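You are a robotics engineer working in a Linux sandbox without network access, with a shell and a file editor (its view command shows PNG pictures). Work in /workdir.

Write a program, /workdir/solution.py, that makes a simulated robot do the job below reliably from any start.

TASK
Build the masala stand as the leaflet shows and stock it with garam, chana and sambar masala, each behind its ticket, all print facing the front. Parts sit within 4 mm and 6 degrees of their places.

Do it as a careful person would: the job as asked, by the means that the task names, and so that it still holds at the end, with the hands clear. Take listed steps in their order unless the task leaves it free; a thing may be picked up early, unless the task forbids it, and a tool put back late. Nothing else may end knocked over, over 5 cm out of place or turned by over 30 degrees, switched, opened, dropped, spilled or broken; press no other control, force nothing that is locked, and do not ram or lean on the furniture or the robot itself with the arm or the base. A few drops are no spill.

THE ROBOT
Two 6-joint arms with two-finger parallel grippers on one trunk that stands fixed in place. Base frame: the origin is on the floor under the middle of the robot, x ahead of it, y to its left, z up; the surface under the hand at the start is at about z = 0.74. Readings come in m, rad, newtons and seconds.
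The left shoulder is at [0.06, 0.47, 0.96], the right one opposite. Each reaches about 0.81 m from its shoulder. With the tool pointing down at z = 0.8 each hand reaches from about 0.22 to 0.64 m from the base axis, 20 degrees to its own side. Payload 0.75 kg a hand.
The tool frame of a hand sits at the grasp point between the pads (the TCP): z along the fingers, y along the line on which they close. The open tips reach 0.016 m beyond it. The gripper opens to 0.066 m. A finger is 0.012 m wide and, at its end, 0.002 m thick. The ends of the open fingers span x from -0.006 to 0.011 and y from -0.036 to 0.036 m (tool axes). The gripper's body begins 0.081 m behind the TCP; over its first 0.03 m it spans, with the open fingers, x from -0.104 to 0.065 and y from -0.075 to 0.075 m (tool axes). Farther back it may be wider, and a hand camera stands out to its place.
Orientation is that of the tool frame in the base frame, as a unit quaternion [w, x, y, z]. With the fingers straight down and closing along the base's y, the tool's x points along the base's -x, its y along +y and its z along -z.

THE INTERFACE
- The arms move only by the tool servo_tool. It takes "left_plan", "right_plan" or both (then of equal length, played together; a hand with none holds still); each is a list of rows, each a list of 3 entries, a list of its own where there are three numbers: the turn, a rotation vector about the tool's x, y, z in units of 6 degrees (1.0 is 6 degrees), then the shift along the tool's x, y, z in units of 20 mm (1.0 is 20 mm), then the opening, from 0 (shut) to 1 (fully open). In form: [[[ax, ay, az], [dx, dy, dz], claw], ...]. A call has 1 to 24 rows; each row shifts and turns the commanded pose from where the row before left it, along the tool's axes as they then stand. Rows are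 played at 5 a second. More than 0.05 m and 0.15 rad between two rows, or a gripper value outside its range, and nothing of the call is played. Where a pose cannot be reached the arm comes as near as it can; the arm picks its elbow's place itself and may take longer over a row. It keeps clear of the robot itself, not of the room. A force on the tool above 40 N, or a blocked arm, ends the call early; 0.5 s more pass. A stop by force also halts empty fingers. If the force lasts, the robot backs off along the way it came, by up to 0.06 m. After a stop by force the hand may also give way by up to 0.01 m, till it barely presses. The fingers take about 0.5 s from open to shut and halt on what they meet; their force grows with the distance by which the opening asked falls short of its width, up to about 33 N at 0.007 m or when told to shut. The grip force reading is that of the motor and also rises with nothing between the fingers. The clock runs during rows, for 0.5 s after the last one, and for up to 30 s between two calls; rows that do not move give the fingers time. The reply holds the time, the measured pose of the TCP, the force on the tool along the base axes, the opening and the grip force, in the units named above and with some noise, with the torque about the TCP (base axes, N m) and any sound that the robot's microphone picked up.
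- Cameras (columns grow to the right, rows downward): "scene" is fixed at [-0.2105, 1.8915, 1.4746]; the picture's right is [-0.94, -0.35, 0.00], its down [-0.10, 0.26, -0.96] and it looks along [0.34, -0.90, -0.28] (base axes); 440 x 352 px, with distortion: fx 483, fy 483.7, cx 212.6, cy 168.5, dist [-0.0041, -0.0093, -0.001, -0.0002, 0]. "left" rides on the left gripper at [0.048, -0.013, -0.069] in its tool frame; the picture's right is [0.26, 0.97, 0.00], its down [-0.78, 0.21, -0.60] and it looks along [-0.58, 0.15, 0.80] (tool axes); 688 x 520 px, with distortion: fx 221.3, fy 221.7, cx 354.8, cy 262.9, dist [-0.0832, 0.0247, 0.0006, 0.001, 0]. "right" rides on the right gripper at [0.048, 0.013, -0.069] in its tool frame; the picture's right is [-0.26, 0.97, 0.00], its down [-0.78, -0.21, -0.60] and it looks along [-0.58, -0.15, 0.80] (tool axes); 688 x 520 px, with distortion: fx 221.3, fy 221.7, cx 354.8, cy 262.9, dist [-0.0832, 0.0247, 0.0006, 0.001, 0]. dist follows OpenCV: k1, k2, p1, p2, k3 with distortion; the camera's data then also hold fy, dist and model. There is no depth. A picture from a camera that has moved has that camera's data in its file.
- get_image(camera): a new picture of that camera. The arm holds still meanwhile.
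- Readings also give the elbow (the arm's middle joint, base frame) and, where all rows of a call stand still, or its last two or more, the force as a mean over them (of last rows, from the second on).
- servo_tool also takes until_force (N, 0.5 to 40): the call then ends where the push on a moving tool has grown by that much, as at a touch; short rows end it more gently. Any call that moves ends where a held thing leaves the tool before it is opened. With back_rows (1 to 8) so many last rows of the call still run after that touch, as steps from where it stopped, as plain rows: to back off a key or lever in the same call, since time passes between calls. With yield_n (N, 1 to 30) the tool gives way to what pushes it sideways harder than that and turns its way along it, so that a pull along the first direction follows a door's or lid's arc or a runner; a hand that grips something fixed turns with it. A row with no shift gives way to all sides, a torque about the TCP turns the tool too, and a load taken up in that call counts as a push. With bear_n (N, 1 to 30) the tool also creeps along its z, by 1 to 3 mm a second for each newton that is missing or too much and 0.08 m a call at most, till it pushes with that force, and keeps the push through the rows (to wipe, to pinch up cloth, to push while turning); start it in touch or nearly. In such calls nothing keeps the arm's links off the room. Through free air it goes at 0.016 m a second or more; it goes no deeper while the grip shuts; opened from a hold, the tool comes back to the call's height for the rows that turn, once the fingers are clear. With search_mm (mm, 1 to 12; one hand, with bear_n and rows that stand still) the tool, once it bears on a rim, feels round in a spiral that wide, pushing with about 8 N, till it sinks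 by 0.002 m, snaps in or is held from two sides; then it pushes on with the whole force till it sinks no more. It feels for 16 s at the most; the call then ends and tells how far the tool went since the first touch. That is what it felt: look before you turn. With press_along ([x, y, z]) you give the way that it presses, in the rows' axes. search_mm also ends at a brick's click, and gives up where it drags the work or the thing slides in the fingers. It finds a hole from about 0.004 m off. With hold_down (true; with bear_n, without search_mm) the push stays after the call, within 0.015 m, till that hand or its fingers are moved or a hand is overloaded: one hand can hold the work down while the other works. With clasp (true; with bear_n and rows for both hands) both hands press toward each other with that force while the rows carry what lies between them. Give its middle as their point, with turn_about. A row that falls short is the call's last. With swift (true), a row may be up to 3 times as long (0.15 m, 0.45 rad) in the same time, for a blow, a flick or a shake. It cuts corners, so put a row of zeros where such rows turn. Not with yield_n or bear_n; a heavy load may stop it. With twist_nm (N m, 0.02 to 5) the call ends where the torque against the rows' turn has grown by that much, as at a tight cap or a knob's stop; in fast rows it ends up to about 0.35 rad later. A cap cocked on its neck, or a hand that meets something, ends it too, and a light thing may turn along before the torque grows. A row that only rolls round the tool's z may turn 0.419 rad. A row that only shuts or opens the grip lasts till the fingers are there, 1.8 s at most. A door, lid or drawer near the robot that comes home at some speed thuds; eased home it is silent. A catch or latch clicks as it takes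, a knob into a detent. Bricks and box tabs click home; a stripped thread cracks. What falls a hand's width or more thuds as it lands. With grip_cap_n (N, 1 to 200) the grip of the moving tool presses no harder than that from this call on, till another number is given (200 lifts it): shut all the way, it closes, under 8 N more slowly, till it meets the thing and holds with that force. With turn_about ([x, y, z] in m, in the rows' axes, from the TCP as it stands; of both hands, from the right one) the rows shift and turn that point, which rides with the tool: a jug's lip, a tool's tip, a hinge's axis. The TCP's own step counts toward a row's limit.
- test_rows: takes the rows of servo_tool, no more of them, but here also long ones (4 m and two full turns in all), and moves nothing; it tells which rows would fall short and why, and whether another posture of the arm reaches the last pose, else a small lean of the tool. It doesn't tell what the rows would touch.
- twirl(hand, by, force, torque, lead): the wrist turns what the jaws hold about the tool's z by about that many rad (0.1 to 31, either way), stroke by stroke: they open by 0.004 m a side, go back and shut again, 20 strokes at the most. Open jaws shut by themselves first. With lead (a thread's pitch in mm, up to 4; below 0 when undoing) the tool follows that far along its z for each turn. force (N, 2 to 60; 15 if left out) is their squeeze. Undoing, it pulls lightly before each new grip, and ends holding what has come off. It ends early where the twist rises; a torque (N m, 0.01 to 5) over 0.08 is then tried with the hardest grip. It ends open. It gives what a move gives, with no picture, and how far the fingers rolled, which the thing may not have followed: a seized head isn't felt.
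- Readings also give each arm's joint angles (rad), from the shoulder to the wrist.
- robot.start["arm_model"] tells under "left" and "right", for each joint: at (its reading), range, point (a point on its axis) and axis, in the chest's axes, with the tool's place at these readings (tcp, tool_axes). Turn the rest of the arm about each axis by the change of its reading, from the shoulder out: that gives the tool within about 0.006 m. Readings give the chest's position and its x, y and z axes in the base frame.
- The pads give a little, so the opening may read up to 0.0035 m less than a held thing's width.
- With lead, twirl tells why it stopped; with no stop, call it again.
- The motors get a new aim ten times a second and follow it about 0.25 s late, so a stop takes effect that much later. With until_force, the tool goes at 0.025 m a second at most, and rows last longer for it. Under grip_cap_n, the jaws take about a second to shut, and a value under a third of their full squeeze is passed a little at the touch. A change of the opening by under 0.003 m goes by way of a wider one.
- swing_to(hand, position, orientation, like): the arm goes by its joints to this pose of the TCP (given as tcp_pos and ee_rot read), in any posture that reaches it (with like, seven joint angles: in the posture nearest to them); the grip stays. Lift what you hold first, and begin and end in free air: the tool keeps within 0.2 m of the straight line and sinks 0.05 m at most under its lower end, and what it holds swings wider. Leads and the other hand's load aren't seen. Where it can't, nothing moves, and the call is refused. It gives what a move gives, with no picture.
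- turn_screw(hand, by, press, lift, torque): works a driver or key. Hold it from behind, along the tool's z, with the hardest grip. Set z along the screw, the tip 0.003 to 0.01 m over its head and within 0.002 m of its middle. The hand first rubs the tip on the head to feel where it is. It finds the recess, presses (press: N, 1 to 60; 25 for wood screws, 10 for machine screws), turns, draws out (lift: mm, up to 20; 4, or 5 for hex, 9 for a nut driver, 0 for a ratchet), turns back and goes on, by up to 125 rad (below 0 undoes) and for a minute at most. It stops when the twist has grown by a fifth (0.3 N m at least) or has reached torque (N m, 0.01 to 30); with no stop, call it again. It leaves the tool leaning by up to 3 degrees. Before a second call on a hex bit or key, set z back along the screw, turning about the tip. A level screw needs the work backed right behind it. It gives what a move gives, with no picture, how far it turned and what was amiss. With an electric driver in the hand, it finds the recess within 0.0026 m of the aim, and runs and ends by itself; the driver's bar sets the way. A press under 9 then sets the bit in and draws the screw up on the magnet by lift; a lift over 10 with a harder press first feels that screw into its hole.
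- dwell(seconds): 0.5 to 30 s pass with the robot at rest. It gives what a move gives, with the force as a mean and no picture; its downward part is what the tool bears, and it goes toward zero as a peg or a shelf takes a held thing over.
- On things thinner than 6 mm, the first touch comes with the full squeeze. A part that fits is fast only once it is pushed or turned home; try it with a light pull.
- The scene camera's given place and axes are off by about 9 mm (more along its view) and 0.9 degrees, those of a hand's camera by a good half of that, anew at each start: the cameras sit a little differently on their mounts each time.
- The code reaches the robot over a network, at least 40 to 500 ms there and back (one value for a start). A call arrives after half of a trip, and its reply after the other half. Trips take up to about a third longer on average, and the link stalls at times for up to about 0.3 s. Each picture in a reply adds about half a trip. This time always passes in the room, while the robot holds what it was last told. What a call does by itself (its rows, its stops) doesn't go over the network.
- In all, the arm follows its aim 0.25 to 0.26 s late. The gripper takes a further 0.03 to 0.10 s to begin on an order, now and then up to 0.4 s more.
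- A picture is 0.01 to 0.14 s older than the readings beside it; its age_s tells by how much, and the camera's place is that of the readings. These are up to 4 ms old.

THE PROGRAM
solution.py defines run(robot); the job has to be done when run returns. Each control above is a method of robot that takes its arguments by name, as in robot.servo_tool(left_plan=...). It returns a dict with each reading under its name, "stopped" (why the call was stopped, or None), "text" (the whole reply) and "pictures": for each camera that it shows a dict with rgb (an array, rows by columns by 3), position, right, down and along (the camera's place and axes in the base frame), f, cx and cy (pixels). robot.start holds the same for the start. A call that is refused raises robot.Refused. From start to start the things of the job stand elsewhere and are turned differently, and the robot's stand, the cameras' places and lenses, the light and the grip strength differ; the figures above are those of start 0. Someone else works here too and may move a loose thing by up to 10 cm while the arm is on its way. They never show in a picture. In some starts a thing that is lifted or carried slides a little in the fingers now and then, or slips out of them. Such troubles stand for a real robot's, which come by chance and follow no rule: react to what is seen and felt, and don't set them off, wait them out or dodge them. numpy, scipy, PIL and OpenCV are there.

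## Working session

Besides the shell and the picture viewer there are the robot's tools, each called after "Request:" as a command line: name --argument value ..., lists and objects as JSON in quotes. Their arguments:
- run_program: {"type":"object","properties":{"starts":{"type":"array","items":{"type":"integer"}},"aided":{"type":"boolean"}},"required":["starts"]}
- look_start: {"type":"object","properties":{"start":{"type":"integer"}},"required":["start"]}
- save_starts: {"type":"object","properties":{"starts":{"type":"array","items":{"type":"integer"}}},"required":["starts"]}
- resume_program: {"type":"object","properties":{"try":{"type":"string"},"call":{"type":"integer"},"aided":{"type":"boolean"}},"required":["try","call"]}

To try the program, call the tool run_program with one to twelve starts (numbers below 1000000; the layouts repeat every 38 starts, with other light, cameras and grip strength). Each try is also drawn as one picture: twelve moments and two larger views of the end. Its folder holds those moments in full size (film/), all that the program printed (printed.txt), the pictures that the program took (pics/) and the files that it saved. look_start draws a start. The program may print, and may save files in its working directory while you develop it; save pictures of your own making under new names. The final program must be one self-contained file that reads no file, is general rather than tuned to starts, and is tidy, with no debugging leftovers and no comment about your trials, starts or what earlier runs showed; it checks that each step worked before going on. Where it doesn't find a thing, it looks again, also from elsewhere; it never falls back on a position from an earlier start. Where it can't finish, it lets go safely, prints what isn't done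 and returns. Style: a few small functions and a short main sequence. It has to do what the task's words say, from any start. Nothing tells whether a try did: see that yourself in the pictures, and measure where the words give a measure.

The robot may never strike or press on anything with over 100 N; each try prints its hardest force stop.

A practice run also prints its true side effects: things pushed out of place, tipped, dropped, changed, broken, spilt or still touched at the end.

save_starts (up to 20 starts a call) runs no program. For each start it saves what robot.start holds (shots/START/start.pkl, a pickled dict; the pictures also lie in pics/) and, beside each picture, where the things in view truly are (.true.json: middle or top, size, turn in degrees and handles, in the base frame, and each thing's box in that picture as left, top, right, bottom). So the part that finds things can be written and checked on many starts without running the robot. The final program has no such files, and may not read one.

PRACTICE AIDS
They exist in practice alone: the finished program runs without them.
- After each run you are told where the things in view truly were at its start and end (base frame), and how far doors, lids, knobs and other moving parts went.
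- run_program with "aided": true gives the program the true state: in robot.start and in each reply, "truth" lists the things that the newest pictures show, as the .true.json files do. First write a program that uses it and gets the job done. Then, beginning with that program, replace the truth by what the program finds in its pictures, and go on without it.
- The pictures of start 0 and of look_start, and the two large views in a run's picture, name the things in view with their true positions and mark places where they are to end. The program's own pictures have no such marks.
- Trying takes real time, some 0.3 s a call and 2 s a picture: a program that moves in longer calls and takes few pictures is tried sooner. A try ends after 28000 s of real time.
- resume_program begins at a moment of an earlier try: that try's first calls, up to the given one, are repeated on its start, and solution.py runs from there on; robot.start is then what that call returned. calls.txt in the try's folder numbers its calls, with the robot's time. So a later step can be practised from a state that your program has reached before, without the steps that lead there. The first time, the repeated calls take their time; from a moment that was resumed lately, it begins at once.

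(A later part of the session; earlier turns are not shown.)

```bash
cd /workdir && cat src/a_*.py src/b_*.py src/c_*.py
```

```text
import collections
import copy
import functools
import itertools

import cv2
import numpy as np
from scipy import ndimage
from scipy.spatial import ConvexHull
from scipy.spatial.transform import Rotation

MM = 0.001
DEG = np.pi / 180
TABLE = 0.74


class Trouble(Exception):
    """A step could not be done, perhaps because a thing is not where it was thought to be."""

    def __init__(self, text, thing=None):
        super().__init__(text)
        self.thing = thing


# ---------------------------------------------------------------- poses

def shift(x=0.0, y=0.0, z=0.0):
    pose = np.eye(4)
    pose[:3, 3] = x, y, z
    return pose


def turn(axis, angle):
    pose = np.eye(4)
    i, j = (axis + 1) % 3, (axis + 2) % 3
    pose[i, i] = pose[j, j] = np.cos(angle)
    pose[j, i] = np.sin(angle)
    pose[i, j] = -pose[j, i]
    return pose


def planar(x, y, yaw, z=TABLE):
    return shift(x, y, z) @ turn(2, yaw)


def yaw_of(pose):
    return np.arctan2(pose[1, 0], pose[0, 0])


def from_vector(v):
    """The pose given by a shift and a rotation vector."""
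    pose = shift(*v[:3])
    pose[:3, :3] = cv2.Rodrigues(np.array(v[3:], float))[0]
    return pose


def to_vector(pose):
    return np.r_[pose[:3, 3], Rotation.from_matrix(pose[:3, :3]).as_rotvec()]


inv = np.linalg.inv


def apply(pose, points):
    return np.asarray(points) @ pose[:3, :3].T + pose[:3, 3]


def twist_map(pose):
    """Turns a small motion in the axes of a pose into one in the room's axes."""
    rot = pose[:3, :3]
    return np.block([[rot, np.cross(pose[:3, 3], rot, axis=0)], [np.zeros((3, 3)), rot]])


def between(start, end, step=0.02, angle=0.1):
    """Poses along the straight way from start to end, without the start."""
    move = to_vector(inv(start) @ end)
    count = int(max(np.linalg.norm(move[:3]) / step, np.linalg.norm(move[3:]) / angle)) + 1
    return [start @ from_vector(move * (i + 1) / count) for i in range(count)]


def aim(x, y, z, heading=0, tilt=0, spin=0):
    """A tool pose: fingers down, then tilted toward the heading (degrees)."""
    return planar(x, y, heading * DEG, z) @ turn(1, (180 - tilt) * DEG) @ turn(2, spin * DEG)


# ---------------------------------------------------------------- shapes

class Shape:
    """A solid made of convex pieces."""

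    def __init__(self, *pieces):
        self.pieces = pieces
        self.corners = np.concatenate(pieces)
        self.low, self.high = self.corners.min(0), self.corners.max(0)
        self.planes = [np.unique(ConvexHull(piece).equations.round(6) + 0.0, axis=0) for piece in pieces]
        most = max(map(len, self.planes))
        self.faces = np.array([np.resize(planes, (most, 4)) for planes in self.planes], np.float32)

    def edges(self):
        """Points along the outer edges, and the way that the edge runs at each."""
        points, ways = [], []
        for k, (piece, planes) in enumerate(zip(self.pieces, self.planes)):
            on = np.abs(piece @ planes[:, :3].T + planes[:, 3]) < 0.01 * MM
            for i, j in zip(*np.nonzero(np.triu(on.astype(int) @ on.T >= 2, 1))):
                way = piece[j] - piece[i]
                count = int(np.linalg.norm(way) / EDGE_STEP) + 1
                along = piece[i] + np.outer((np.arange(count) + 0.5) / count, way)
                along = along[(np.delete(self.gaps(along), k, axis=1) > 0.1 * MM).all(1)]
                points += list(along)
                ways += [way / np.linalg.norm(way)] * len(along)
        return np.array(points), np.array(ways)

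    def gaps(self, points):
        """How far each point lies outside each piece."""
        return (self.faces[..., :3] @ points.T + self.faces[..., 3:]).max(1).T

    def hides(self, eye, points):
        """Which of the points the solid hides from the eye."""
        if not len(points) or (np.maximum(eye, points.max(0)) < self.low).any() or (np.minimum(eye, points.min(0)) > self.high).any():
            return np.zeros(len(points), bool)
        rays = (points - eye).astype(np.float32)
        outside = (self.faces @ np.append(eye, 1).astype(np.float32))[..., None] + 1e-5
        rate = self.faces[..., :3] @ rays.T + 1e-12
        meet = -outside / rate
        enter = np.where(rate < 0, meet, 0).max(1).clip(0)
        leave = np.where(rate > 0, meet, 1).min(1)
        return (enter < np.minimum(leave, 1 - 0.4 * MM / np.linalg.norm(rays, axis=1))).any(0)


def thickness(shape):
    return shape.high[1] - shape.low[1]


def block(xs, ys, zs):
    """The corners of a block, from its extents in mm."""
    return np.array(list(itertools.product(xs, ys, zs)), float) * MM


def brick(width, depth, height, x=0, y=0, z=0):
    return block((x - width / 2, x + width / 2), (y - depth / 2, y + depth / 2), (z, z + height))


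def prism(ys, *outline):
    """The corners of a plate, from its outline in x and z, in mm."""
    return np.array([(x, y, z) for x, z in outline for y in ys]) * MM


def base_pieces():
    """The stepped base: x to the right as seen from its front, y to its back."""
    rims = [(-90, -31, 30), (-31, 27, 55), (27, 97.6, 80)]
    trays = [(-90, -76, 30), (-76, -31, 22), (-31, -18, 55), (-18, 27, 47), (27, 40, 80), (40, 84, 72), (84, 97.6, 80)]
    slots = [(-90, -85, 30), (-85, 87, 12), (87, 97.6, 80)]
    cuts = [-160] + [x + side for x in SLOTS for side in (-3.4, 3.4)] + [160]
    profiles = [rims] + [slots, trays] * 3 + [slots, rims]
    pieces = [block(xs, (y0, y1), (0, top)) for xs, steps in zip(zip(cuts, cuts[1:]), profiles) for y0, y1, top in steps]
    pieces += [block(xs, (97.6, 112.4), (0, 80)) for xs in ((-160, -122.4), (-107.6, 107.6), (122.4, 160))]
    return pieces + [block((-160, 160), (112.4, 122), (0, 80)), block((-160, 160), (-122, -90), (0, 16))]


def rail_pieces():
    cuts = [-156] + [x + side for x in LANES.values() for side in (-30.8, 30.8)] + [156]
    bars = [block((-156, 156), ys, (0, 20)) for ys in ((-12, -2.5), (2.5, 12))]
    return bars + [block(xs, (-2.5, 2.5), (0, top)) for xs, top in zip(zip(cuts, cuts[1:]), itertools.cycle((20, 8)))]


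EDGE_STEP = 2.5 * MM
SLOTS = (-138, -46, 46, 138)
LANES = {"garam": -92, "chana": 0, "sambar": 92}
BASE = Shape(*base_pieces())
DIVIDER = Shape(prism((-3, 3), (-85, 0), (85, 0), (85, 112), (59, 112), (-75, 60), (-85, 50)))
RAIL = Shape(*rail_pieces())
TICKET = Shape(brick(60, 4, 42))
BOX = Shape(brick(80, 38, 110))
POST = Shape(np.r_[brick(14, 14, 180, z=2.5), brick(9, 9, 185)])
SIGN = Shape(brick(306, 24, 70))
DIVIDER_RACK, TICKET_RACK, POST_RACK = Shape(brick(140, 190, 22)), Shape(brick(85, 110, 20)), Shape(brick(55, 100, 40))
TABLE_TOP = Shape(brick(680, 1250, 1, z=-1))
DECK = Shape(brick(400, 1220, 70, x=-20, z=30), *[brick(200, 200, 140, x=60, y=y, z=100) for y in (-470, 470)])
LEAFLET = Shape(prism((-210, 210), (0, 0), (111, 275), (150, 0)))


class Thing:
    """Something in the room, perhaps riding on a carrier. Its origin is the middle of its underside."""

    def __init__(self, name, shape, pose, carrier=None):
        self.name, self.shape, self.carrier, self.local = name, shape, carrier, pose

    @property
    def pose(self):
        return self.carrier.pose @ self.local if self.carrier else self.local

    @property
    def pivot(self):
        """The point about which it would turn: between the pads if a hand holds it."""
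        return shift(*(inv(self.local) @ PAD)[:3, 3]) if isinstance(self.carrier, Arm) else np.eye(4)

    def put(self, pose, carrier):
        self.carrier, self.local = carrier, inv(carrier.pose) @ pose if carrier else pose

    def rides(self, other):
        return self is other or isinstance(self.carrier, Thing) and self.carrier.rides(other)

    def group(self, things):
        """Itself and those of the things that ride on it."""
        return [self] + [other for other in things if other.rides(self) and other is not self]


# ---------------------------------------------------------------- arms

JOINT_LOW = np.array([-3.0, -1.75, 0.38, -3.0, 0.12, -3.0])
JOINT_HIGH = np.array([3.0, 1.2, 3.0, 3.0, 2.13, 3.0])
JOINT_SPARE = np.array([0.1, 0.08, 0.2, 0.12, 0.1, 0.12])
UPPER_ARM, ELBOW_BEND = np.hypot(0.06, 0.3), np.arctan2(0.06, 0.3)
FOREARM, HAND = 0.3, 0.2
# What the readings miss: joint zeros, shoulder place, flex of shoulder, elbow and wrist, camera mount.
ERROR_SPREAD = np.r_[[0.05] * 6, 0.004, 0.004, 0.002, 0.0005, 0.001, 0.003, [0.001] * 3, [0.002] * 3]


def weight_torques(q):
    """Roughly what the arm's own weight puts on each joint."""
    q = q.T
    rise = q[1] + q[2]
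    wrist = 0.7 * (np.cos(rise) * np.cos(q[3]) * np.sin(q[4]) + np.sin(rise) * np.cos(q[4]))
    elbow = 3.7 * np.sin(rise) + wrist
    pitch = 0.7 * (np.cos(rise) * np.sin(q[4]) + np.sin(rise) * np.cos(q[3]) * np.cos(q[4]))
    return np.array([0 * rise, elbow + 6.2 * np.sin(q[1] + ELBOW_BEND), elbow, 0 * rise, pitch, 0 * rise]).T


class Arm:
    """The geometry of one arm, as its motors read it and as it truly is."""

    def __init__(self, name, side):
        self.name, self.side = name, side
        self.shoulder = np.array([0.06, 0.47 * side, 0.96])
        self.given_mount = turn(2, -15 * side * DEG) @ shift(0.0493, 0, -0.0693) @ turn(1, -36.6 * DEG) @ turn(2, 90 * DEG)
        self.mount = self.given_mount
        self.errors = np.zeros(len(ERROR_SPREAD))
        self.white = np.ones(3, np.float32)

    def links(self, q):
        """Poses of the elbow, the wrist and the tool."""
        elbow = shift(*self.shoulder) @ turn(2, q[0]) @ turn(1, q[1]) @ shift(0.06, 0, 0.3)
        wrist = elbow @ turn(1, q[2]) @ shift(z=FOREARM)
        return elbow, wrist, wrist @ turn(2, q[3]) @ turn(1, q[4]) @ turn(2, q[5]) @ shift(z=HAND)

    def forward(self, q):
        return self.links(q)[2]

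    def backward(self, pose):
        """The joint angles for one or many tool poses; out of reach, those of the stretched arm."""
        x, y, z = (pose[..., :3, 3] - HAND * pose[..., :3, 2] - self.shoulder).T
        cosine = (x * x + y * y + z * z - UPPER_ARM ** 2 - FOREARM ** 2) / (2 * UPPER_ARM * FOREARM)
        bend = np.arccos(np.clip(cosine, -1, 1))
        lift = np.arctan2(np.hypot(x, y), z) - np.arctan2(FOREARM * np.sin(bend), UPPER_ARM + FOREARM * np.cos(bend))
        waist = np.arctan2(y, x)
        cw, sw, cf, sf = np.cos(waist), np.sin(waist), np.cos(lift + bend), np.sin(lift + bend)
        forearm = np.array([[cw * cf, sw * cf, -sf], [-sw, cw, 0 * sw], [cw * sf, sw * sf, cf]])
        m = np.einsum("ik...,jk...->ij...", forearm, pose[..., :3, :3].T)
        return np.array([waist, lift - ELBOW_BEND, bend + ELBOW_BEND, np.arctan2(m[1, 2], m[0, 2]),
                         np.arccos(np.clip(m[2, 2], -1, 1)), np.arctan2(m[2, 1], -m[2, 0])]).T

    def joint_errors(self, q, errors):
        return errors[:6] + np.array([0, errors[9], errors[10], 0, errors[11], 0]) * weight_torques(q)

    def true_pose(self, q, errors=None):
        errors = self.errors if errors is None else errors
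        return shift(*errors[6:9]) @ self.forward(q + self.joint_errors(q, errors))

    def camera_pose(self, q, errors=None):
        errors = self.errors if errors is None else errors
        return self.true_pose(q, errors) @ self.mount @ from_vector(errors[12:])

    def solve(self, pose):
        """The joint readings at which the tool truly has this pose."""
        q = self.backward(shift(*-self.errors[6:9]) @ pose)
        return q - self.joint_errors(q - self.joint_errors(q, self.errors), self.errors)

    def strain(self, poses, spare=1.0):
        """How awkward each tool pose is for the arm; endless where the joints would have too little to spare."""
        q = self.solve(poses)
        room = np.minimum(q - JOINT_LOW, JOINT_HIGH - q) - spare * JOINT_SPARE
        return np.where(room > 0, np.exp(-np.abs(room) / 0.2), np.inf).sum(-1)
```

```bash
cd /workdir && cat src/d_*.py src/e_*.py src/f_*.py
```

```text
# ---------------------------------------------------------------- pictures

# One finger, in mm from the middle of its pad: straight edges of its outline, and points around it.
FINGER_EDGES = np.array([[(-4.2, 0.8, 9.2), (-24.9, 6.5, -49.0)], [(8.8, 4.0, 10.5), (18.0, 24.3, -35.8)],
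                         [(0.4, 0.1, 14.9), (5.6, 0.2, 15.2)], [(-19.2, 7.9, -66.7), (-19.2, 7.9, -76.9)]]) * MM
FINGER_PARTS = np.array([
    [(-2, -1, 17), (7, -1, 17), (10, 5, 12), (-26, 5, -49), (-21, 7, -79), (20, 26, -34), (31, 6, -52), (18, 7, -79)],
    [(31, 6, -52), (31, 21, -51), (25, 32, -44), (17, 33, -34), (21, 6, -29), (18, 31, -79), (18, 7, -79), (-21, 7, -79)]]) * MM


# Ranges of hue, saturation and brightness.
COLOURS = {"maroon": [(-15, 12), (0.2, 0.57), (0.2, 0.9)], "wood": [(22, 39), (0.25, 0.72), (0.2, 1.1)],
           "cream": [(45, 230), (0.02, 0.3), (0.9, 2)], "garam": [(-10, 15), (0.55, 1), (0.3, 2)],
           "chana": [(35, 60), (0.5, 1), (0.4, 2)], "sambar": [(105, 155), (0.3, 1), (0.15, 2)],
           "other": [(170, 300), (0.35, 1), (0.3, 2)], "table": [(-60, 300), (0, 0.22), (0.12, 0.68)],
           "paper": [(-60, 300), (0, 0.2), (0.8, 2)]}


def both_fingers(points, width):
    points = points + (0, width / 2, 0)
    return np.stack([points, points * (1, -1, 1)])


@functools.cache
def finger_shape(width_mm):
    return Shape(*both_fingers(FINGER_PARTS, width_mm * MM).reshape(4, -1, 3))


class View:
    """A picture from a hand's camera, and where it was taken."""

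    def __init__(self, arm, picture, width):
        self.arm, self.rgb, self.width = arm, picture["rgb"], width
        self.lens = [picture[key] for key in ("f", "fy", "cx", "cy", "dist")]
        given = shift(*picture["position"])
        given[:3, :3] = np.c_[picture["right"], picture["down"], picture["along"]]
        self.q = arm.backward(from_vector(to_vector(given)) @ inv(arm.given_mount))
        self.drift, self.slack = np.eye(4), np.zeros(6)
        self.free = np.zeros(self.rgb.shape[:2], np.uint8)
        self.free[4:-80, 4:-4] = 1
        for finger in apply(inv(arm.mount), both_fingers(FINGER_PARTS, width)).reshape(4, -1, 3):
            outline = cv2.convexHull(self.pixels(finger).clip(-4000, 4000).astype(np.int32))
            cv2.fillConvexPoly(self.free, outline, 0)
        self.place()

    def place(self):
        self.camera = self.drift @ self.arm.camera_pose(self.q) @ from_vector(self.slack)

    def pixels(self, points):
        """Where points, given in the camera's axes, show in the picture."""
        fx, fy, cx, cy, (k1, k2, p1, p2, k3) = self.lens
        depth = np.maximum(points[..., 2], 0.002)
        x, y = points[..., 0] / depth, points[..., 1] / depth
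        r = np.minimum(x * x + y * y, 6)
        bulge = 1 + r * (k1 + r * (k2 + r * k3))
        return np.stack([fx * (x * bulge + 2 * p1 * x * y + p2 * (r + 2 * x * x)) + cx,
                         fy * (y * bulge + 2 * p2 * x * y + p1 * (r + 2 * y * y)) + cy], -1)

    def project(self, points):
        return self.pixels(apply(inv(self.camera), points))

    def shows(self, pixels):
        return sample(self.free, pixels, cv2.INTER_NEAREST) > 0

    def visible(self, points, things):
        """Which of the points are neither behind a finger nor behind one of the things."""
        pixels, eye = self.project(points), self.camera[:3, 3]
        seen = ((pixels > 4) & (pixels < np.subtract(self.free.shape[::-1], (5, 80)))).all(1)
        fingers = Thing("fingers", finger_shape(round(self.width / MM)), self.camera @ inv(self.arm.mount))
        for thing in [fingers] + [thing for thing in things if thing.name != self.arm.name]:
            back = inv(thing.pose)
            seen[seen] = ~thing.shape.hides(apply(back, eye), apply(back, points[seen]))
        return seen

    def find_edges(self, pixels, normals, radius):
        """How far along each normal the likeliest edge lies, and whether there is one."""
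        steps = np.arange(-radius - 1, radius + 1.1, 0.5)
        line = pixels[:, None] + steps[:, None] * normals[:, None]
        aside = (normals[:, ::-1] * (1, -1))[:, None]
        profile = (sample(self.smooth, line + aside) + sample(self.smooth, line - aside)) / 2
        slope = np.linalg.norm(profile[:, 2:] - profile[:, :-2], axis=2)
        before, here, after = slope[:, :-2], slope[:, 1:-1], slope[:, 2:]
        peaks = (here >= before) & (here > after) & (here > 3)
        merit = peaks * np.sqrt(np.minimum(here, 25)) * np.exp(-(steps[2:-2] / radius) ** 2)
        best = np.arange(len(merit)), merit.argmax(1)
        fine = 0.25 * (before - after)[best] / np.minimum((before - 2 * here + after)[best], -1e-6)
        return steps[2:-2][best[1]] + fine.clip(-0.25, 0.25), peaks.any(1)

    def edge_rates(self, points, ways):
        """For edge points: how a small motion moves each across its edge, its pixel, and the edge's normal there."""
        pixels = self.project(points)
        rates = np.stack([self.project(points + 1e-5 * e) - pixels for e in np.eye(3)], -1) / 1e-5
        along = (rates @ ways[..., None])[..., 0]
        normals = along[:, ::-1] * (-1, 1) / (np.linalg.norm(along, axis=1, keepdims=True) + 1e-9)
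        pull = (normals[:, None] @ rates)[:, 0]
        return np.c_[pull, np.cross(points, pull)], pixels, normals

    def match(self, points, ways, radius):
        rows, pixels, normals = self.edge_rates(points, ways)
        return (rows, *self.find_edges(pixels, normals, radius))

    def smooth(self):
        return cv2.GaussianBlur(16 * np.sqrt(self.rgb + np.float32(8)), (0, 0), 0.6)

    def hsv(self):
        """Hue from -60 to 300, saturation and brightness, all against the colour of the wall."""
        hsv = cv2.cvtColor(cv2.GaussianBlur(self.rgb, (0, 0), 0.7) / self.arm.white, cv2.COLOR_RGB2HSV)
        hsv[..., 0] = (hsv[..., 0] + 60) % 360 - 60
        return hsv

    def coloured(self, colour):
        return cv2.inRange(self.hsv, *np.float32(COLOURS[colour]).T) > 0

    def edge_distance(self):
        """For each of eight directions, how far each pixel is from an edge that runs that way, in quarter pixels."""
        dx, dy = (cv2.Sobel(self.smooth, cv2.CV_32F, *order) for order in ((1, 0), (0, 1)))
        edges = cv2.Canny(dx.astype(np.int16), dy.astype(np.int16), 14, 28, L2gradient=True) > 0
        way = np.arctan2(-2 * (dx * dy).sum(2), (dy * dy - dx * dx).sum(2)) / (2 * np.pi) * 8
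        maps = [cv2.distanceTransform(np.uint8(~edges | (np.abs((way - k + 4) % 8 - 4) > 0.9)), cv2.DIST_L2, 3) for k in range(8)]
        return np.uint8(np.minimum(maps, 15) * 4 + 0.5)

    def edge_points(self, thing, scene, spacing=5):
        """The visible edge points of a thing, thinned out to about this spacing in pixels."""
        points, ways = apply(thing.pose, thing.shape.edges[0]), thing.shape.edges[1] @ thing.pose[:3, :3].T
        rays = points - self.camera[:3, 3]
        seen_length = np.linalg.norm(np.cross(rays, ways), axis=1) / (rays ** 2).sum(1) * EDGE_STEP * self.lens[0]
        keep = np.flatnonzero(np.diff(np.cumsum(seen_length) // spacing, prepend=-1))
        keep = keep[self.visible(points[keep], {thing, *scene})]
        return points[keep], ways[keep]


def sample(image, pixels, how=cv2.INTER_LINEAR):
    grid = pixels.astype(np.float32).reshape(-1, pixels.shape[-2], 2)
    if pixels.ndim == 2 and len(pixels) > 30000:
        return np.concatenate([sample(image, part, how) for part in np.array_split(pixels, 2)])
    return cv2.remap(image, grid, None, how).reshape(pixels.shape[:-1] + image.shape[2:])


def fit_mount(arm, views):
    """Finds where the camera truly sits on the hand, from the fingers' outline against the wall."""
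    parts = [np.linspace(0, 1, n)[:, None] for n in (30, 30, 4, 8)]
    line = np.concatenate([a + s * (b - a) for (a, b), s in zip(FINGER_EDGES, parts)])
    ways = both_fingers(np.concatenate([(b - a) + 0 * s for (a, b), s in zip(FINGER_EDGES, parts)]), 0).reshape(-1, 3)
    outlines = [both_fingers(line, view.width).reshape(-1, 3) for view in views]
    grid = np.array(list(itertools.product(np.arange(-21, 22, 1.5) * MM, repeat=3)))
    cost = 0
    for view, outline in zip(views, outlines):
        grey = cv2.GaussianBlur(view.rgb.max(2), (0, 0), 1)
        dark = grey < 0.45 * np.percentile(grey, 85)
        distance = np.maximum(ndimage.distance_transform_edt(dark), ndimage.distance_transform_edt(~dark))
        pixels = view.pixels(apply(inv(arm.given_mount), outline[::3] - grid[:, None]))
        cost += sample(np.float32(12 - distance.clip(0, 12)), pixels).mean(1)
    mount = shift(*grid[cost.argmax()]) @ arm.given_mount
    prior = np.diag(np.r_[[0.01] * 3, [0.006] * 3] ** -2)
    for radius in (8, 6, 4, 3, 2, 2, 2):
        matrix, target = prior.copy(), prior @ to_vector(inv(mount) @ arm.given_mount)
        for view, outline in zip(views, outlines):
            view.camera = mount
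            rows, offsets, found = view.match(outline, ways, radius)
            rows = -rows @ twist_map(mount)
            weights = found / (1 + (3 * offsets / radius) ** 2)
            matrix += rows.T * weights @ rows
            target += rows.T * weights @ offsets
        mount = mount @ from_vector(np.linalg.solve(matrix, target))
    return mount, np.mean(found & (np.abs(offsets) < 1))


# ---------------------------------------------------------------- fitting shapes to pictures

def spread(along, height, tip, yaw):
    """How far something may be off, in mm and degrees, along and about its own axes."""
    return np.array([along * MM, along * MM, height * MM, tip * DEG, tip * DEG, yaw * DEG]) + 1e-7


FIXED, STEADY, ON_TABLE = spread(0, 0, 0, 0), spread(0.4, 0.4, 0.07, 0.07), spread(10, 0, 0, 10)


def camera_rates(view):
    """How the view's camera moves with each of its arm's errors."""
    arm = view.arm
    back = inv(arm.camera_pose(view.q))
    steps = np.eye(len(arm.errors)) * 1e-6
    return np.array([to_vector(arm.camera_pose(view.q, arm.errors + step) @ back) for step in steps]).T / 1e-6


def adjust(views, spreads, scene=(), radii=(4, 3, 2, 1.5), slack=STEADY, arms=()):
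    """Moves things, cameras and the errors of the named arms until the edges agree with the pictures.

    spreads names the things to fit. Returns for each, at each of its visible edge points, whether an edge is there."""
    things, scene = list(spreads), {*spreads, *scene}
    widths = [*spreads.values()] + [slack] * len(views) + [ERROR_SPREAD] * len(arms)
    scale = np.concatenate(widths)
    column = dict(zip([*things, *views, *arms], np.split(np.arange(len(scale)), np.cumsum([len(w) for w in widths]))))
    state = np.concatenate([np.zeros(6 * len(things))] + [view.slack for view in views] + [arm.errors for arm in arms])
    present = {view.arm: view for view in views if view.q is view.arm.q}

    def motion(item):
        """How a thing or a view's camera moves with the unknowns."""
        rates, item = np.zeros((6, len(scale))), present.get(item, item)
        if item in column:
            rates[:, column[item]] = twist_map(item.camera if item in views else item.pose @ item.pivot)
        if item in views and item.arm in arms:
            rates[:, column[item.arm]] = camera_rates(item)
        return rates + motion(item.carrier) if isinstance(item, Thing) else rates

    for radius in radii:
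        terms, hits = [], {thing: [] for thing in things}
        for view in views:
            own = motion(view)
            for thing in things:
                points, ways = view.edge_points(thing, scene)
                if len(points):
                    rows, offsets, found = view.match(points, ways, radius)
                    hits[thing] += list(found & (np.abs(offsets) < 0.8))
                    terms.append((motion(thing) - own, rows[found], offsets[found]))
        step = np.zeros(len(scale))
        for softness in (radius, radius / 2, radius / 4):
            matrix, target = np.diag(scale ** -2), -state * scale ** -2
            for rates, rows, offsets in terms:
                weighted = rows.T / (1 + ((offsets - rows @ (rates @ step)) / softness) ** 2)
                matrix += rates.T @ (weighted @ rows) @ rates
                target += rates.T @ (weighted @ offsets)
            step = scale * np.linalg.solve(matrix * np.outer(scale, scale), scale * target)
        state = state + step
        for thing in things:
            thing.local = thing.local @ thing.pivot @ from_vector(step[column[thing]]) @ inv(thing.pivot)
        for arm in arms:
            arm.errors = state[column[arm]]
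        for view in views:
            view.slack = state[column[view]]
            view.place()
        for arm, view in present.items():
            arm.drift = view.camera @ inv(arm.camera_pose(view.q))
    return hits


def share(hits):
    return sum(hits) / (len(hits) + 5)


def scan(thing, views, scene, span, step, turns, tolerance):
    """Slides and turns a thing, with what rides on it, over the table or in the grip; returns its best pose at each turn, best first."""
    start, results = thing.pose, []
    plane = start @ thing.pivot @ turn(0, np.pi / 2 * isinstance(thing.carrier, Arm))
    line = np.arange(-span, span + step / 2, step)
    moves = np.array([(x, y, 0) for x in line for y in line]) @ plane[:3, :3].T
    group = thing.group(scene)
    for angle in turns:
        thing.put(plane @ turn(2, angle) @ inv(plane) @ start, thing.carrier)
        total, count = np.zeros(len(moves)), 10
        for view, member in itertools.product(views, group):
            points, ways = view.edge_points(member, {*scene, *group}, spacing=10)
            if len(points):
                along = view.project(points + 1e-4 * ways) - view.project(points)
                way = np.round(np.arctan2(along[:, 1], along[:, 0]) / np.pi * 8).astype(int) % 8
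                u, v = np.moveaxis(view.project(points + moves[:, None]).round().astype(int), -1, 0)
                u, v = u.clip(0, view.free.shape[1] - 1), v.clip(0, view.free.shape[0] - 1)
                near = 1 - np.minimum(view.edge_distance[way, v, u] / np.float32(4 * tolerance), 1)
                total += np.where(view.free[v, u], near, 0.25).sum(1)
                count += len(points)
        results.append((total.max() / count, shift(*moves[total.argmax()]) @ thing.pose))
    thing.put(start, thing.carrier)
    return [pose for _, pose in sorted(results, key=lambda result: -result[0])]


def best_fit(thing, views, scene, trials):
    """Fits a thing from each trial (pose, spread, head start) with the cameras held, and keeps the best; returns its share."""
    fits = []
    for pose, freedom, bonus in trials:
        thing.put(pose, thing.carrier)
        hits = adjust(views, dict.fromkeys(thing.group(scene), FIXED) | {thing: freedom}, scene, (4, 3, 2, 1.5), FIXED)
        fit = share(sum(hits.values(), []))
        fits.append((fit + bonus, fit, thing.local))
    _, fit, thing.local = max(fits, key=lambda option: option[0])
    return fit


def lock_on(base, view, turns):
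    """Finds the base near its pose in a view whose camera may be far off; returns how well, and where it shows."""
    best = 0, base.pose
    for pose in scan(base, [view], [], 0.048, 0.004, turns, 7)[:6]:
        trial = Thing(base.name, base.shape, pose)
        hits = adjust([view], {trial: spread(20, 15, 3, 6)}, [], (8, 7, 6, 5, 4, 3, 2, 2), FIXED)[trial]
        if share(hits) > best[0] and len(hits) > 150:
            best = share(hits), trial.pose
    return best


# ---------------------------------------------------------------- finding things

CELL = 0.003
GRID_X, GRID_Y = np.arange(0.12, 1.0, CELL), np.arange(-0.95, 0.95, CELL)
# For each kind: its shape, its colour, and the height at which a cut through it shows that colour from all sides.
KINDS = {"base": (BASE, "maroon", 0.05), "sign": (SIGN, "maroon", 0.07), "rail": (RAIL, "cream", 0.02),
         "divider rack": (DIVIDER_RACK, "wood", 0.022), "ticket rack": (TICKET_RACK, "wood", 0.02),
         "post rack": (POST_RACK, "wood", 0.04), **{colour: (BOX, colour, 0.11) for colour in (*LANES, "other")}}
RACKED = {"divider rack": ("divider", DIVIDER, [planar(x * MM, 0, 90 * DEG, 0.006) for x in (-54, -18, 18, 54)]),
          "ticket rack": ("ticket", TICKET, [shift(0, y * MM, 0.006) for y in (-40, 0, 40)]),
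          "post rack": ("post", POST, [shift(0, y * MM, 0.006) for y in (-25, 25)])}
# Points that are printed on a thing's front, plain points to compare them with, and the change of colour that tells print.
PRINTS = {BOX: (block(range(-30, 31, 6), [-19], (100, 103, 106)), block((-36, -32, 32, 36), [-19], (76, 82, 88)), (4, 0, 6)),
          TICKET: (block(range(-12, 13, 3), [-2], (20, 24, 28)), block((-26, -23, 23, 26), [-2], (20, 25, 30)), (0, 0, 12)),
          SIGN: (block(range(-120, 121, 20), [-12], (15, 55)), block(range(-120, 121, 20), [0], [70]), (0, 4, -4))}


def votes(views, colour, height, scene=()):
    """A map of the level at this height: the share of the views in which each cell has the colour."""
    cells = np.stack(np.meshgrid(GRID_X, GRID_Y, [TABLE + height], indexing="ij"), -1)[:, :, 0]
    yes, seen = np.zeros((2, *cells.shape[:2]), np.float32)
    for view in views:
        rays = cells - view.camera[:3, 3]
        steep = (-rays[..., 2] / np.linalg.norm(rays, axis=2) - 0.35).clip(0)
        pixels = view.project(cells)
        weight = steep * view.shows(pixels)
        yes += weight * sample(np.float32(view.coloured(colour)), pixels)
        seen += weight
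    for thing in scene:
        if thing.pose[2, 3] + thing.shape.high[2] > TABLE + height - 0.03:
            outline = (apply(thing.pose, thing.shape.corners)[:, 1::-1] - (GRID_Y[0], GRID_X[0])) / CELL
            cv2.fillConvexPoly(yes, cv2.convexHull(outline.round().astype(np.int32)), 0)
    return yes / (seen + 0.03)


def candidates(views, kind, scene, count):
    """Poses at which a patch of the kind's colour and size lies, likeliest first."""
    shape, colour, height = KINDS[kind]
    chart = cv2.morphologyEx(votes(views, colour, height, scene), cv2.MORPH_CLOSE, np.ones((7, 7) if kind in RACKED else (5, 5)))
    half = shape.high[:2]
    line = np.arange(-(size := int((np.hypot(*half) + 0.012) / CELL)), size + 1) * CELL
    angles, scores = np.arange(0, 180, 3 if half[0] > 0.1 else 6) * DEG, []
    for angle in angles:
        local = np.stack(np.meshgrid(line, line, indexing="ij"), -1) @ turn(2, angle)[:2, :2]
        outside = (np.abs(local) - half).max(2)
        inner, ring = outside < 0, (outside > 0.003) & (outside < 0.012)
        scores.append(cv2.filter2D(chart, -1, np.float32(inner / inner.sum() - 0.6 * ring / ring.sum())))
    score, way = np.max(scores, 0), np.argmax(scores, 0)
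    for _ in range(count):
        i, j = np.unravel_index(score.argmax(), score.shape)
        if score[i, j] < 0.2:
            return
        yield planar(GRID_X[i], GRID_Y[j], angles[way[i, j]])
        score[np.hypot(GRID_X[:, None] - GRID_X[i], GRID_Y - GRID_Y[j]) < 0.035] = 0


def pin_down(thing, views, scene, span, turns):
    """Settles a thing, with what rides on it, from a rough pose; returns how well it fits the pictures."""
    views = sorted(views, key=lambda view: -len(view.edge_points(thing, [])[0]))[:5]
    thing.put(scan(thing, views, scene, span, 0.0015, np.array(turns) * DEG, 4)[0], thing.carrier)
    hits = adjust(views, dict.fromkeys(thing.group(scene), FIXED) | {thing: ON_TABLE}, scene, (3, 2, 2, 1.5))
    return np.mean([share(hit) for hit in hits.values()])


def tint(thing, views, scene, colour):
    """How much of the rim of a thing's top shows this colour."""
    points = apply(thing.pose, block((-0.8, -0.4, 0, 0.4, 0.8), (-0.7, 0.7), (1,)) / MM * thing.shape.high)
    hits = [sample(np.float32(view.coloured(colour)), view.project(points))[view.visible(points, scene)] for view in views]
    return np.concatenate(hits + [[0]]).mean()


def confirm(thing, views, scene, wide):
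    """Settles a thing near its rough pose, and tells whether the pictures and the other things bear it out."""
    span, sweep = (0.033, 33) if wide else (0.012, 6)
    turns = [a + b for a in ((0, 180) if thing.shape is DIVIDER_RACK else (0,)) for b in range(-sweep, sweep + 1, 3)]
    return pin_down(thing, views, scene, span, turns) > 0.6 and tint(thing, views, scene, KINDS[thing.name][1]) > 0.15 \
        and Obstacles([other for other in scene if not other.rides(thing)]).gap([(thing.shape, thing.pose)]) > -0.002


def discover(views, kind, scene, wanted, wide):
    """Adds to the scene up to so many things of a kind that the views show."""
    for pose in candidates(views, kind, scene, wanted + 2):
        group = [Thing(kind, KINDS[kind][0], pose)]
        if kind in RACKED:
            name, shape, seats = RACKED[kind]
            group += [Thing(name, shape, seat, group[0]) for seat in seats]
        if confirm(group[0], views, scene + group, wide):
            scene += group
            wanted -= 1
            if not wanted:
                return


def relocate(thing, views, scene):
    """Finds a thing that has been moved over the table, taking it to be turned as little as can be."""
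    old = thing.pose
    found = sorted(candidates(views, thing.name, [other for other in scene if not other.rides(thing)], 4),
                   key=lambda pose: np.linalg.norm(pose[:2, 3] - old[:2, 3]))
    for wide, pose in itertools.product((False, True), [old] + found):
        thing.local = pose @ turn(2, np.pi * (pose[:3, 0] @ old[:3, 0] < 0))
        if np.linalg.norm(pose[:2, 3] - old[:2, 3]) < 0.2 and confirm(thing, views, scene, wide):
            return True
    thing.local = old
    return False


def faces(thing, views, scene):
    """For each sight of a broad face: how plainly it shows (below zero for the back), and its colours where print would be and beside."""
    marked, plain, _ = PRINTS[thing.shape]
    for view, side in itertools.product(views, (1, -1)):
        pose = thing.pose @ turn(2, (1 - side) * np.pi / 2)
        ray = view.camera[:3, 3] - apply(pose, marked.mean(0))
        if -ray @ pose[:3, 1] > 0.15 * np.linalg.norm(ray):
            groups = [points[view.visible(points, scene)] for points in (apply(pose, marked), apply(pose, plain))]
            if min(map(len, groups)) > 3:
                colours = [sample(view.rgb, view.project(points)).mean(0) / view.arm.white for points in groups]
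                yield -side * ray @ pose[:3, 1] / (ray @ ray), *[colour / colour.max() for colour in colours]


def facing(thing, views, scene):
    """Above zero as far as the views show print on the thing's front, below as far as on its back."""
    change = PRINTS[thing.shape][2]
    return sum(weight * np.clip((marked - plain) @ change - 1, -1, 1) for weight, marked, plain in faces(thing, views, scene))


def greenness(thing, views, scene):
    red, green, _ = sum(abs(weight) * plain for weight, _, plain in faces(thing, views, scene))
    return green / red


def find_table(views, scene):
    corners = np.concatenate([apply(thing.pose, thing.shape.corners) for thing in scene])
    table = Thing("table", TABLE_TOP, planar(corners[:, 0].min() + 0.32, (corners[:, 1].min() + corners[:, 1].max()) / 2, 0))
    table.local = scan(table, views, scene, 0.12, 0.004, np.arange(-2, 3) * DEG, 5)[0]
    adjust(views, {table: ON_TABLE}, scene, (6, 4, 3, 2))
    return table
```

```bash
cd /workdir && cat src/g_*.py src/h_*.py
```

```text
# ---------------------------------------------------------------- moving a hand

FULL_WIDTH = 0.066
FRICTION = np.array([1.5, 8.5, 6, 1.5, 2, 2.5]) * 0.001
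SAG = np.array([0, 1.15, 0.6, 0, 3, 0]) * 0.001
LOAD_FRICTION = np.array([0, 1.15, 0, 0, 0, 0]) * 0.001
FOREARM_SHAPE = Shape(brick(80, 80, 330, z=-300))
FINGER = np.array([(-2, 0, 16), (8, 0, 16), (-2, 2.5, 16), (8, 2.5, 16), (-27, 6, -50), (29, 6, -50), (-27, 22, -50), (29, 22, -50),
                   (-20, 32, -42), (23, 32, -42), (-20, 7, -81), (20, 7, -81), (-20, 32, -81), (20, 32, -81)]) * MM


@functools.cache
def hand_shape(width_mm):
    body = [block((-30, 27), (-75, 75), (-115, -81)), block((-35, 35), (-38, 38), (-200, -115)),
            prism((-24, 24), (-27, -115), (-27, -150), (-105, -150), (-105, -97)),
            prism((-26, 26), (27, -81), (27, -105), (66, -105), (68, -78), (56, -62), (40, -72))]
    return Shape(*both_fingers(FINGER, width_mm * MM), *body)


def bounds(shape, pose):
    middle, half = apply(pose, (shape.high + shape.low) / 2), np.abs(pose[:3, :3]) @ (shape.high - shape.low) / 2
    return middle - half, middle + half


def gap_from(points, shape, reach):
    points = points[((points > shape.low - reach) & (points < shape.high + reach)).all(1)]
    return shape.gaps(points).min(initial=reach)


class Obstacles:
    """Things as they stand now, ready for distance checks."""

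    def __init__(self, things):
        self.solids = [(thing.shape, inv(thing.pose)) for thing in things]
        self.low, self.high = np.swapaxes([bounds(thing.shape, thing.pose) for thing in things], 0, 1)

    def gap(self, solids, reach=0.03):
        """The least distance to the given shapes at their poses, up to reach; below zero where they overlap."""
        least = reach
        for shape, pose in solids:
            low, high = bounds(shape, pose)
            for k in np.flatnonzero(((low - least < self.high) & (high + least > self.low)).all(1)):
                other, back = self.solids[k]
                least = min(least, gap_from(apply(back @ pose, shape.edges[0][::2]), other, least),
                            gap_from(apply(inv(back @ pose), other.edges[0][::2]), shape, least))
                if least < 0:
                    return least
        return least


class Hand(Arm):
    """An arm that can be moved, with what it holds."""

    def __init__(self, robot, name, side):
        super().__init__(name, side)
        self.robot, self.opening, self.held = robot, FULL_WIDTH, None
        self.way, self.drift = np.zeros(6), np.eye(4)
        self.read(robot.start)
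        self.order = self.forward(self.q)

    @property
    def pose(self):
        return self.drift @ self.true_pose(self.q)

    def read(self, reply):
        pose = shift(*reply[self.name + "_tcp_pos"])
        pose[:3, :3] = Rotation.from_quat(np.roll(reply[self.name + "_ee_rot"], -1)).as_matrix()
        self.q, self.width = self.backward(pose), reply[self.name + "_grip_width"]
        self.force, self.reply = np.array(reply[self.name + "_wrist_force"]), reply

    def look(self):
        view = View(self, self.robot.get_image(camera=self.name)["pictures"][self.name], self.width)
        self.q, view.drift = view.q, self.drift
        view.place()
        self.view = view
        return view

    def within_limits(self, q):
        return (q > JOINT_LOW).all() and (q < JOINT_HIGH).all()

    def solids(self, q, width, load=None):
        """The shapes of the hand, its forearm and its load, with their poses at these joint readings."""
        _, wrist, tool = self.drift @ shift(*self.errors[6:9]) @ self.links(q + self.joint_errors(q, self.errors))
        return [(hand_shape(2 * round(width / MM / 2)), tool), (FOREARM_SHAPE, wrist)] + ([(load[0], tool @ load[1])] if load else [])

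    def body(self):
        return [Thing(self.name, shape, pose) for shape, pose in self.solids(self.q, self.width)]

    def send(self, orders, **options):
        """Plays joint orders as rows; returns why it stopped early, or None."""
        poses = [self.order]
        for q in orders:
            poses += between(poses[-1], self.forward(q), 0.045, 0.14)
        steps = [to_vector(inv(a) @ b) for a, b in zip(poses, poses[1:])]
        rows = [[(s[3:] / (6 * DEG)).tolist(), (s[:3] / 0.02).tolist(), self.opening / FULL_WIDTH] for s in steps]
        for first in range(0, len(rows), 24):
            reply = self.robot.servo_tool(**{self.name + "_plan": rows[first:first + 24]}, **options)
            self.read(reply)
            self.order = self.forward(self.q) if reply["stopped"] else poses[min(first + 24, len(rows))]
            self.check_hold()
            if reply["stopped"]:
                return reply["stopped"]

    def check_hold(self):
        thing = self.held
        if thing and self.width < thickness(thing.shape) - 0.0028:
            self.held = None
            thing.put(thing.pose, None)
            raise Trouble(f"the {thing.name} slipped out of the fingers", thing)

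    def order_for(self, q):
        """The order that brings each joint to q against its weight and, the way it now moves, its friction."""
        return q + self.way * FRICTION + (self.way * LOAD_FRICTION - SAG) * weight_torques(q)

    def follow(self, path, free=True, **options):
        """Moves through joint readings. In free air, where it ends up tells where its order really stands."""
        orders, last = [], self.q
        for q in path:
            self.way = np.where(np.abs(q - last) > np.minimum(FRICTION / 2, 0.0025), np.sign(q - last), self.way)
            orders.append(self.order_for(q))
            last = q
        stopped = self.send(orders + [orders[-1]] * (1 + (len(path) > 2)), **options)
        if free and not stopped:
            self.order = self.order @ from_vector(0.65 * to_vector(inv(self.order) @ self.forward(self.order_for(self.q))))
        return stopped

    def glide(self, goal, step=0.015, **options):
        """Moves the tool along a straight line."""
        return self.follow(self.solve(inv(self.drift) @ np.array(between(self.pose, goal, step))), **options)

    def grip(self, opening, **options):
        self.opening = opening
        return self.send([self.backward(self.order)] * 3, **options)

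    def steps_to(self, start, end, length):
        """Joint readings on the even way from start to end, about so far apart at the tool."""
        count = int(np.abs(end - start) @ (0.6, 0.6, 0.45, 0.25, 0.3, 0.25) / length / 1.5) + 1
        return list(start + np.outer(np.arange(1, count + 1) / count, end - start))

    def route(self, goal, obstacles):
        """A way through the joints from here to the goal that keeps clear of the obstacles."""
        load = self.held and (self.held.shape, self.held.local)
        gap = lambda q: obstacles.gap(self.solids(q, self.width, load))
        room = gap(self.q), gap(goal)

        def clear(path):
            for k in np.random.permutation(len(path)):
                least = min(0.025, room[0] - 0.002 + 0.002 * k, room[1] - 0.002 + 0.002 * (len(path) - 1 - k))
                if gap(path[k]) < least:
                    return False
            return True

        def raised(q, size):
            pose = self.true_pose(q)
            inward = (self.shoulder - pose[:3, 3]) * (1, 1, 0)
            return self.solve(shift(*size * (np.random.rand() * 1.5 * inward + np.random.randn(3) * 0.3 + (0, 0, 1))) @ pose)

        for attempt in range(300):
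            size = min(0.02 * attempt, 0.3) * np.random.rand(3)
            stops = [self.q, raised(self.q, size[0]), raised((self.q + goal) / 2, size.mean() + size[2] / 2), raised(goal, size[1]), goal]
            stops = stops if attempt else [self.q, goal]
            if all(map(self.within_limits, stops[1:-1])) and clear([q for a, b in zip(stops, stops[1:]) for q in self.steps_to(a, b, 0.015)]):
                return [q for a, b in zip(stops, stops[1:]) for q in self.steps_to(a, b, 0.04)]
        raise Trouble(f"the {self.name} hand finds no clear way")

    def go(self, goal, obstacles):
        stopped = self.follow(self.route(goal, obstacles))
        self.drift = np.eye(4)
        if stopped:
            raise Trouble(f"the {self.name} hand was stopped: {stopped}")


# ---------------------------------------------------------------- the room and looking at it

WALL_VIEW = 0.55, 0.3, 1.2, 0, 65
REST = 0.30, 0.58, 1.15, 0, 0
SURVEY = [(0.30, 0.10, 1.06, 0, 0), (0.40, 0.16, 1.06, 75, 0), (0.47, 0.18, 1.06, -15, 10), (0.56, 0.36, 1.08, 0, 12),
          (0.54, 0.62, 1.08, -50, 5), (0.42, 0.44, 1.08, 0, -5), (0.30, 0.40, 1.08, 0, -5)]
STOCK = {"sign": 1, **dict.fromkeys(RACKED, 1), "rail": 1, "other": 2, **dict.fromkeys(LANES, 3)}


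class Room:
    """Both hands and everything that has been found."""

    def __init__(self, robot):
        self.hands = [Hand(robot, "left", 1), Hand(robot, "right", -1)]
        self.things = []
        self.base = self.table = None
        self.fixtures = [Thing("table", Shape(brick(900, 1900, 40, x=600, z=-40)), shift(z=TABLE)),
                         Thing("deck", DECK, shift(z=TABLE)), Thing("mast", Shape(brick(300, 130, 900, x=-70)), shift(z=TABLE))]

    def named(self, *names):
        return [thing for thing in self.things if thing.name in names]

    def other(self, hand):
        return self.hands[hand is self.hands[0]]

    def scene(self):
        """All that may hide something from a camera."""
        return self.things + self.fixtures[1:] + [part for hand in self.hands for part in hand.body()]

    def obstacles(self, hand, without=(), alone=False):
        """All that a hand must keep clear of; alone, without the other arm."""
        things = [thing for thing in self.things if thing.carrier is not hand and thing not in without]
        return Obstacles(self.fixtures + things + ([] if alone else self.other(hand).body()))

    def travel(self, hand, q):
        """Takes a hand to these joint readings, after moving the other one out of its way."""
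        other = self.other(hand)
        load = hand.held and (hand.held.shape, hand.held.local)
        near = Obstacles(other.body())
        if not other.held and min(near.gap(hand.solids(step, hand.width, load), 0.06) for step in hand.steps_to(hand.q, q, 0.05)) < 0.06:
            self.rest(other)
        hand.go(q, self.obstacles(hand))

    def stance(self, hand, x, y, z, heading, tilt):
        return hand.solve(aim(x, y * hand.side, z, heading * hand.side, tilt))

    def rest(self, hand):
        hand.go(self.stance(hand, *REST), self.obstacles(hand))


def outlook(bearing, slope, distance, roll):
    """A pose from which a camera sees the origin in the clear part of its picture.

    It looks along the bearing, so far from straight down and rolled about its line of sight."""
    return aim(0, 0, 0, bearing, slope, roll) @ shift(z=-distance) @ turn(1, 12 * DEG)


OUTLOOKS = np.array([outlook(*option) for option in itertools.product(
    range(0, 360, 15), (25, 40, 55, 70), (0.16, 0.21, 0.27, 0.34, 0.42), (-50, 0, 50))])


def clearness(view, thing, scene):
    """How well a view fixes the thing within the plane of its broad face, in pixels for each mm."""
    points, ways = view.edge_points(thing, scene)
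    if len(points) < 10:
        return 0
    rows = view.edge_rates(points, ways)[0] @ twist_map(thing.pose @ shift(z=0.02))[:, [0, 2, 4]] / (1, 1, thing.shape.high[0] + 0.03)
    return np.sqrt(np.linalg.eigvalsh(rows.T @ rows)[0].clip(0)) * MM


def vantage(hand, thing, scene, around, merit):
    """Joint readings, clear of what is around, from which the hand's camera sees a broad face of the thing best."""
    places = shift(*apply(thing.pose, thing.shape.high * (0, 0, 0.5))) @ OUTLOOKS
    tools = places @ shift(*-hand.mount[:3, 3])
    rays = OUTLOOKS[:, :3, 3]
    promise = np.abs(rays @ thing.pose[:3, 1]) / (rays ** 2).sum(1) - 0.3 * hand.strain(tools, 0.6) + np.random.rand(len(rays))
    stances = [hand.q, *hand.solve(tools[np.argsort(-promise)[:np.isfinite(promise).sum()]])]
    view, options = copy.copy(hand.view), [(0, hand.q)]
    view.drift, view.slack = np.eye(4), np.zeros(6)
    for view.q in itertools.islice((q for q in stances if around.gap(hand.solids(q, hand.width), 0.04) >= 0.04), 40):
        view.place()
        options.append((merit(view, thing, scene) - 0.1 * np.abs(view.q - hand.q).max(), view.q))
    return max(options, key=lambda option: option[0])


def calibrate_cameras(room):
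    """Sees the fingers against the wall, to learn where each camera sits and what white is to it."""
    for hand in room.hands[::-1]:
        for lift in (0, 0.06, -0.04):
            room.travel(hand, room.stance(hand, *np.add(WALL_VIEW, (0, 0, lift, 0, 200 * abs(lift)))))
            views = []
            for opening in (FULL_WIDTH, 0.02):
                hand.grip(opening)
                views.append(hand.look())
            hand.mount, fit = fit_mount(hand, views)
            if fit > 0.7:
                break
        else:
            raise Trouble(f"the {hand.name} camera does not show the fingers")
        hand.white = np.float32(np.median(views[0].rgb[20:150].reshape(-1, 3), 0))
        hand.grip(0.002)


def views_of(room, hand, point):
    """Pictures of a place from above, with the arm in differing postures."""
    views, heading = [], np.arctan2(*(point - hand.shoulder)[1::-1]) / DEG
    for bearing, steep, roll in ((0, 10, 0), (30, 20, 60), (-30, 20, -60), (0, 45, -30), (-15, 30, 80)):
        options = itertools.product(range(steep, 66, 5), np.arange(0.26, 0.62, 0.03))
        for slope, distance in sorted(options, key=lambda option: option[1] + option[0] * 0.004):
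            tool = shift(*point) @ outlook(heading + bearing * hand.side, slope, distance, roll * hand.side) @ shift(*-hand.mount[:3, 3])
            if tool[2, 3] > 1.0 and hand.within_limits(hand.solve(tool)):
                room.travel(hand, hand.solve(tool))
                views.append(hand.look())
                break
    return views


def rough_base(views):
    """The middle of the broad maroon patch, and the way its sides run."""
    patch = cv2.GaussianBlur(votes(views, "maroon", 0.05), (0, 0), 2) > 0.6
    patch = cv2.morphologyEx(np.uint8(patch), cv2.MORPH_OPEN, cv2.getStructuringElement(cv2.MORPH_ELLIPSE, (25, 25)))
    if not patch.any():
        raise Trouble("the base is not to be seen")
    outline = max(cv2.findContours(patch, cv2.RETR_LIST, cv2.CHAIN_APPROX_SIMPLE)[0], key=cv2.contourArea)
    (column, row), _, angle = cv2.minAreaRect(outline)
    return planar(GRID_X[0] + row * CELL, GRID_Y[0] + column * CELL, -angle * DEG)


def calibrate_arms(room, views):
    """Finds the base, and from the way it shows in many pictures, the errors of both arms."""
    pose = rough_base(views)
    base = Thing("base", BASE, pose)
    close = [view for hand in room.hands for view in views_of(room, hand, pose[:3, 3] + (0, 0, 0.04))]
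    turns = np.array([-9, -6, -3, 0, 3, 6, 9]) * DEG
    for view, quarter in itertools.product(close, range(4)):
        fit, shown = lock_on(base, view, turns + quarter * np.pi / 2)
        if fit > 0.72:
            break
    base.local = planar(*shown[:2, 3], yaw_of(shown))
    locked = []
    for view in close:
        fit, shown = lock_on(base, view, turns)
        if fit > 0.72:
            view.slack = to_vector(inv(view.camera) @ base.pose @ inv(shown) @ view.camera)
            view.place()
            locked.append(view)
    if any(sum(view.arm is hand for view in locked) < 2 for hand in room.hands):
        raise Trouble("the base could not be measured")
    adjust(locked, {base: ON_TABLE}, radii=(3, 3, 2, 2, 1.5), arms=room.hands)
    for view in views + close:
        view.place()
    room.base, room.things = base, [base]
    return close


def overview(room, offset):
    views = []
    for hand in room.hands:
        for stance in SURVEY:
            room.travel(hand, room.stance(hand, *np.add(stance, offset)))
            views.append(hand.look())
    return views


def take_stock(room, views):
    """Lists the things that the views show; returns the kinds of which some are missing."""
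    for wide, (kind, count) in itertools.product((False, True), STOCK.items()):
        if len(room.named(kind)) < count:
            discover(views, kind, room.things, count - len(room.named(kind)), wide)
    return [kind for kind, count in STOCK.items() if len(room.named(kind)) < count]


def read_print(room, thing, views):
    """Finds which face of a thing is its front, looking from nearer if need be."""
    for _ in range(3):
        if abs(facing(thing, views, room.things)) > 1.2:
            break
        plainness = lambda view, *_: sum(abs(weight) for weight, *_ in faces(thing, [view], room.things))
        options = [(*vantage(hand, thing, room.things, room.obstacles(hand, alone=True), plainness), hand) for hand in room.hands]
        _, q, hand = max(options, key=lambda option: option[0])
        room.travel(hand, q)
        observe(room, [hand])
        views.append(hand.view)
    if facing(thing, views, room.things) < 0:
        thing.local = thing.local @ turn(2, np.pi)


def survey(room):
    """Looks over the whole table and lists what stands on it."""
    calibrate_cameras(room)
    above = overview(room, 0)
    views = above + calibrate_arms(room, above)
    if take_stock(room, views):
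        views += overview(room, (-0.04, 0.07, 0.02, 20, 6))
    if missing := take_stock(room, views):
        raise Trouble("not found on the table: " + ", ".join(missing))
    adjust(views, {thing: FIXED if thing.carrier else ON_TABLE for thing in room.things}, radii=(3, 2, 1.5), arms=room.hands)
    room.table = find_table(above, room.things)
    room.things.append(Thing("leaflet", LEAFLET, room.table.pose @ shift(0.13, 0.395, 0)))
    for thing in room.named("sign", "ticket", *LANES):
        read_print(room, thing, views)
    for ticket, name in zip(sorted(room.named("ticket"), key=lambda thing: greenness(thing, views, room.things)), LANES):
        ticket.name = name + " ticket"
    note("surveyed", views_all=views)
```

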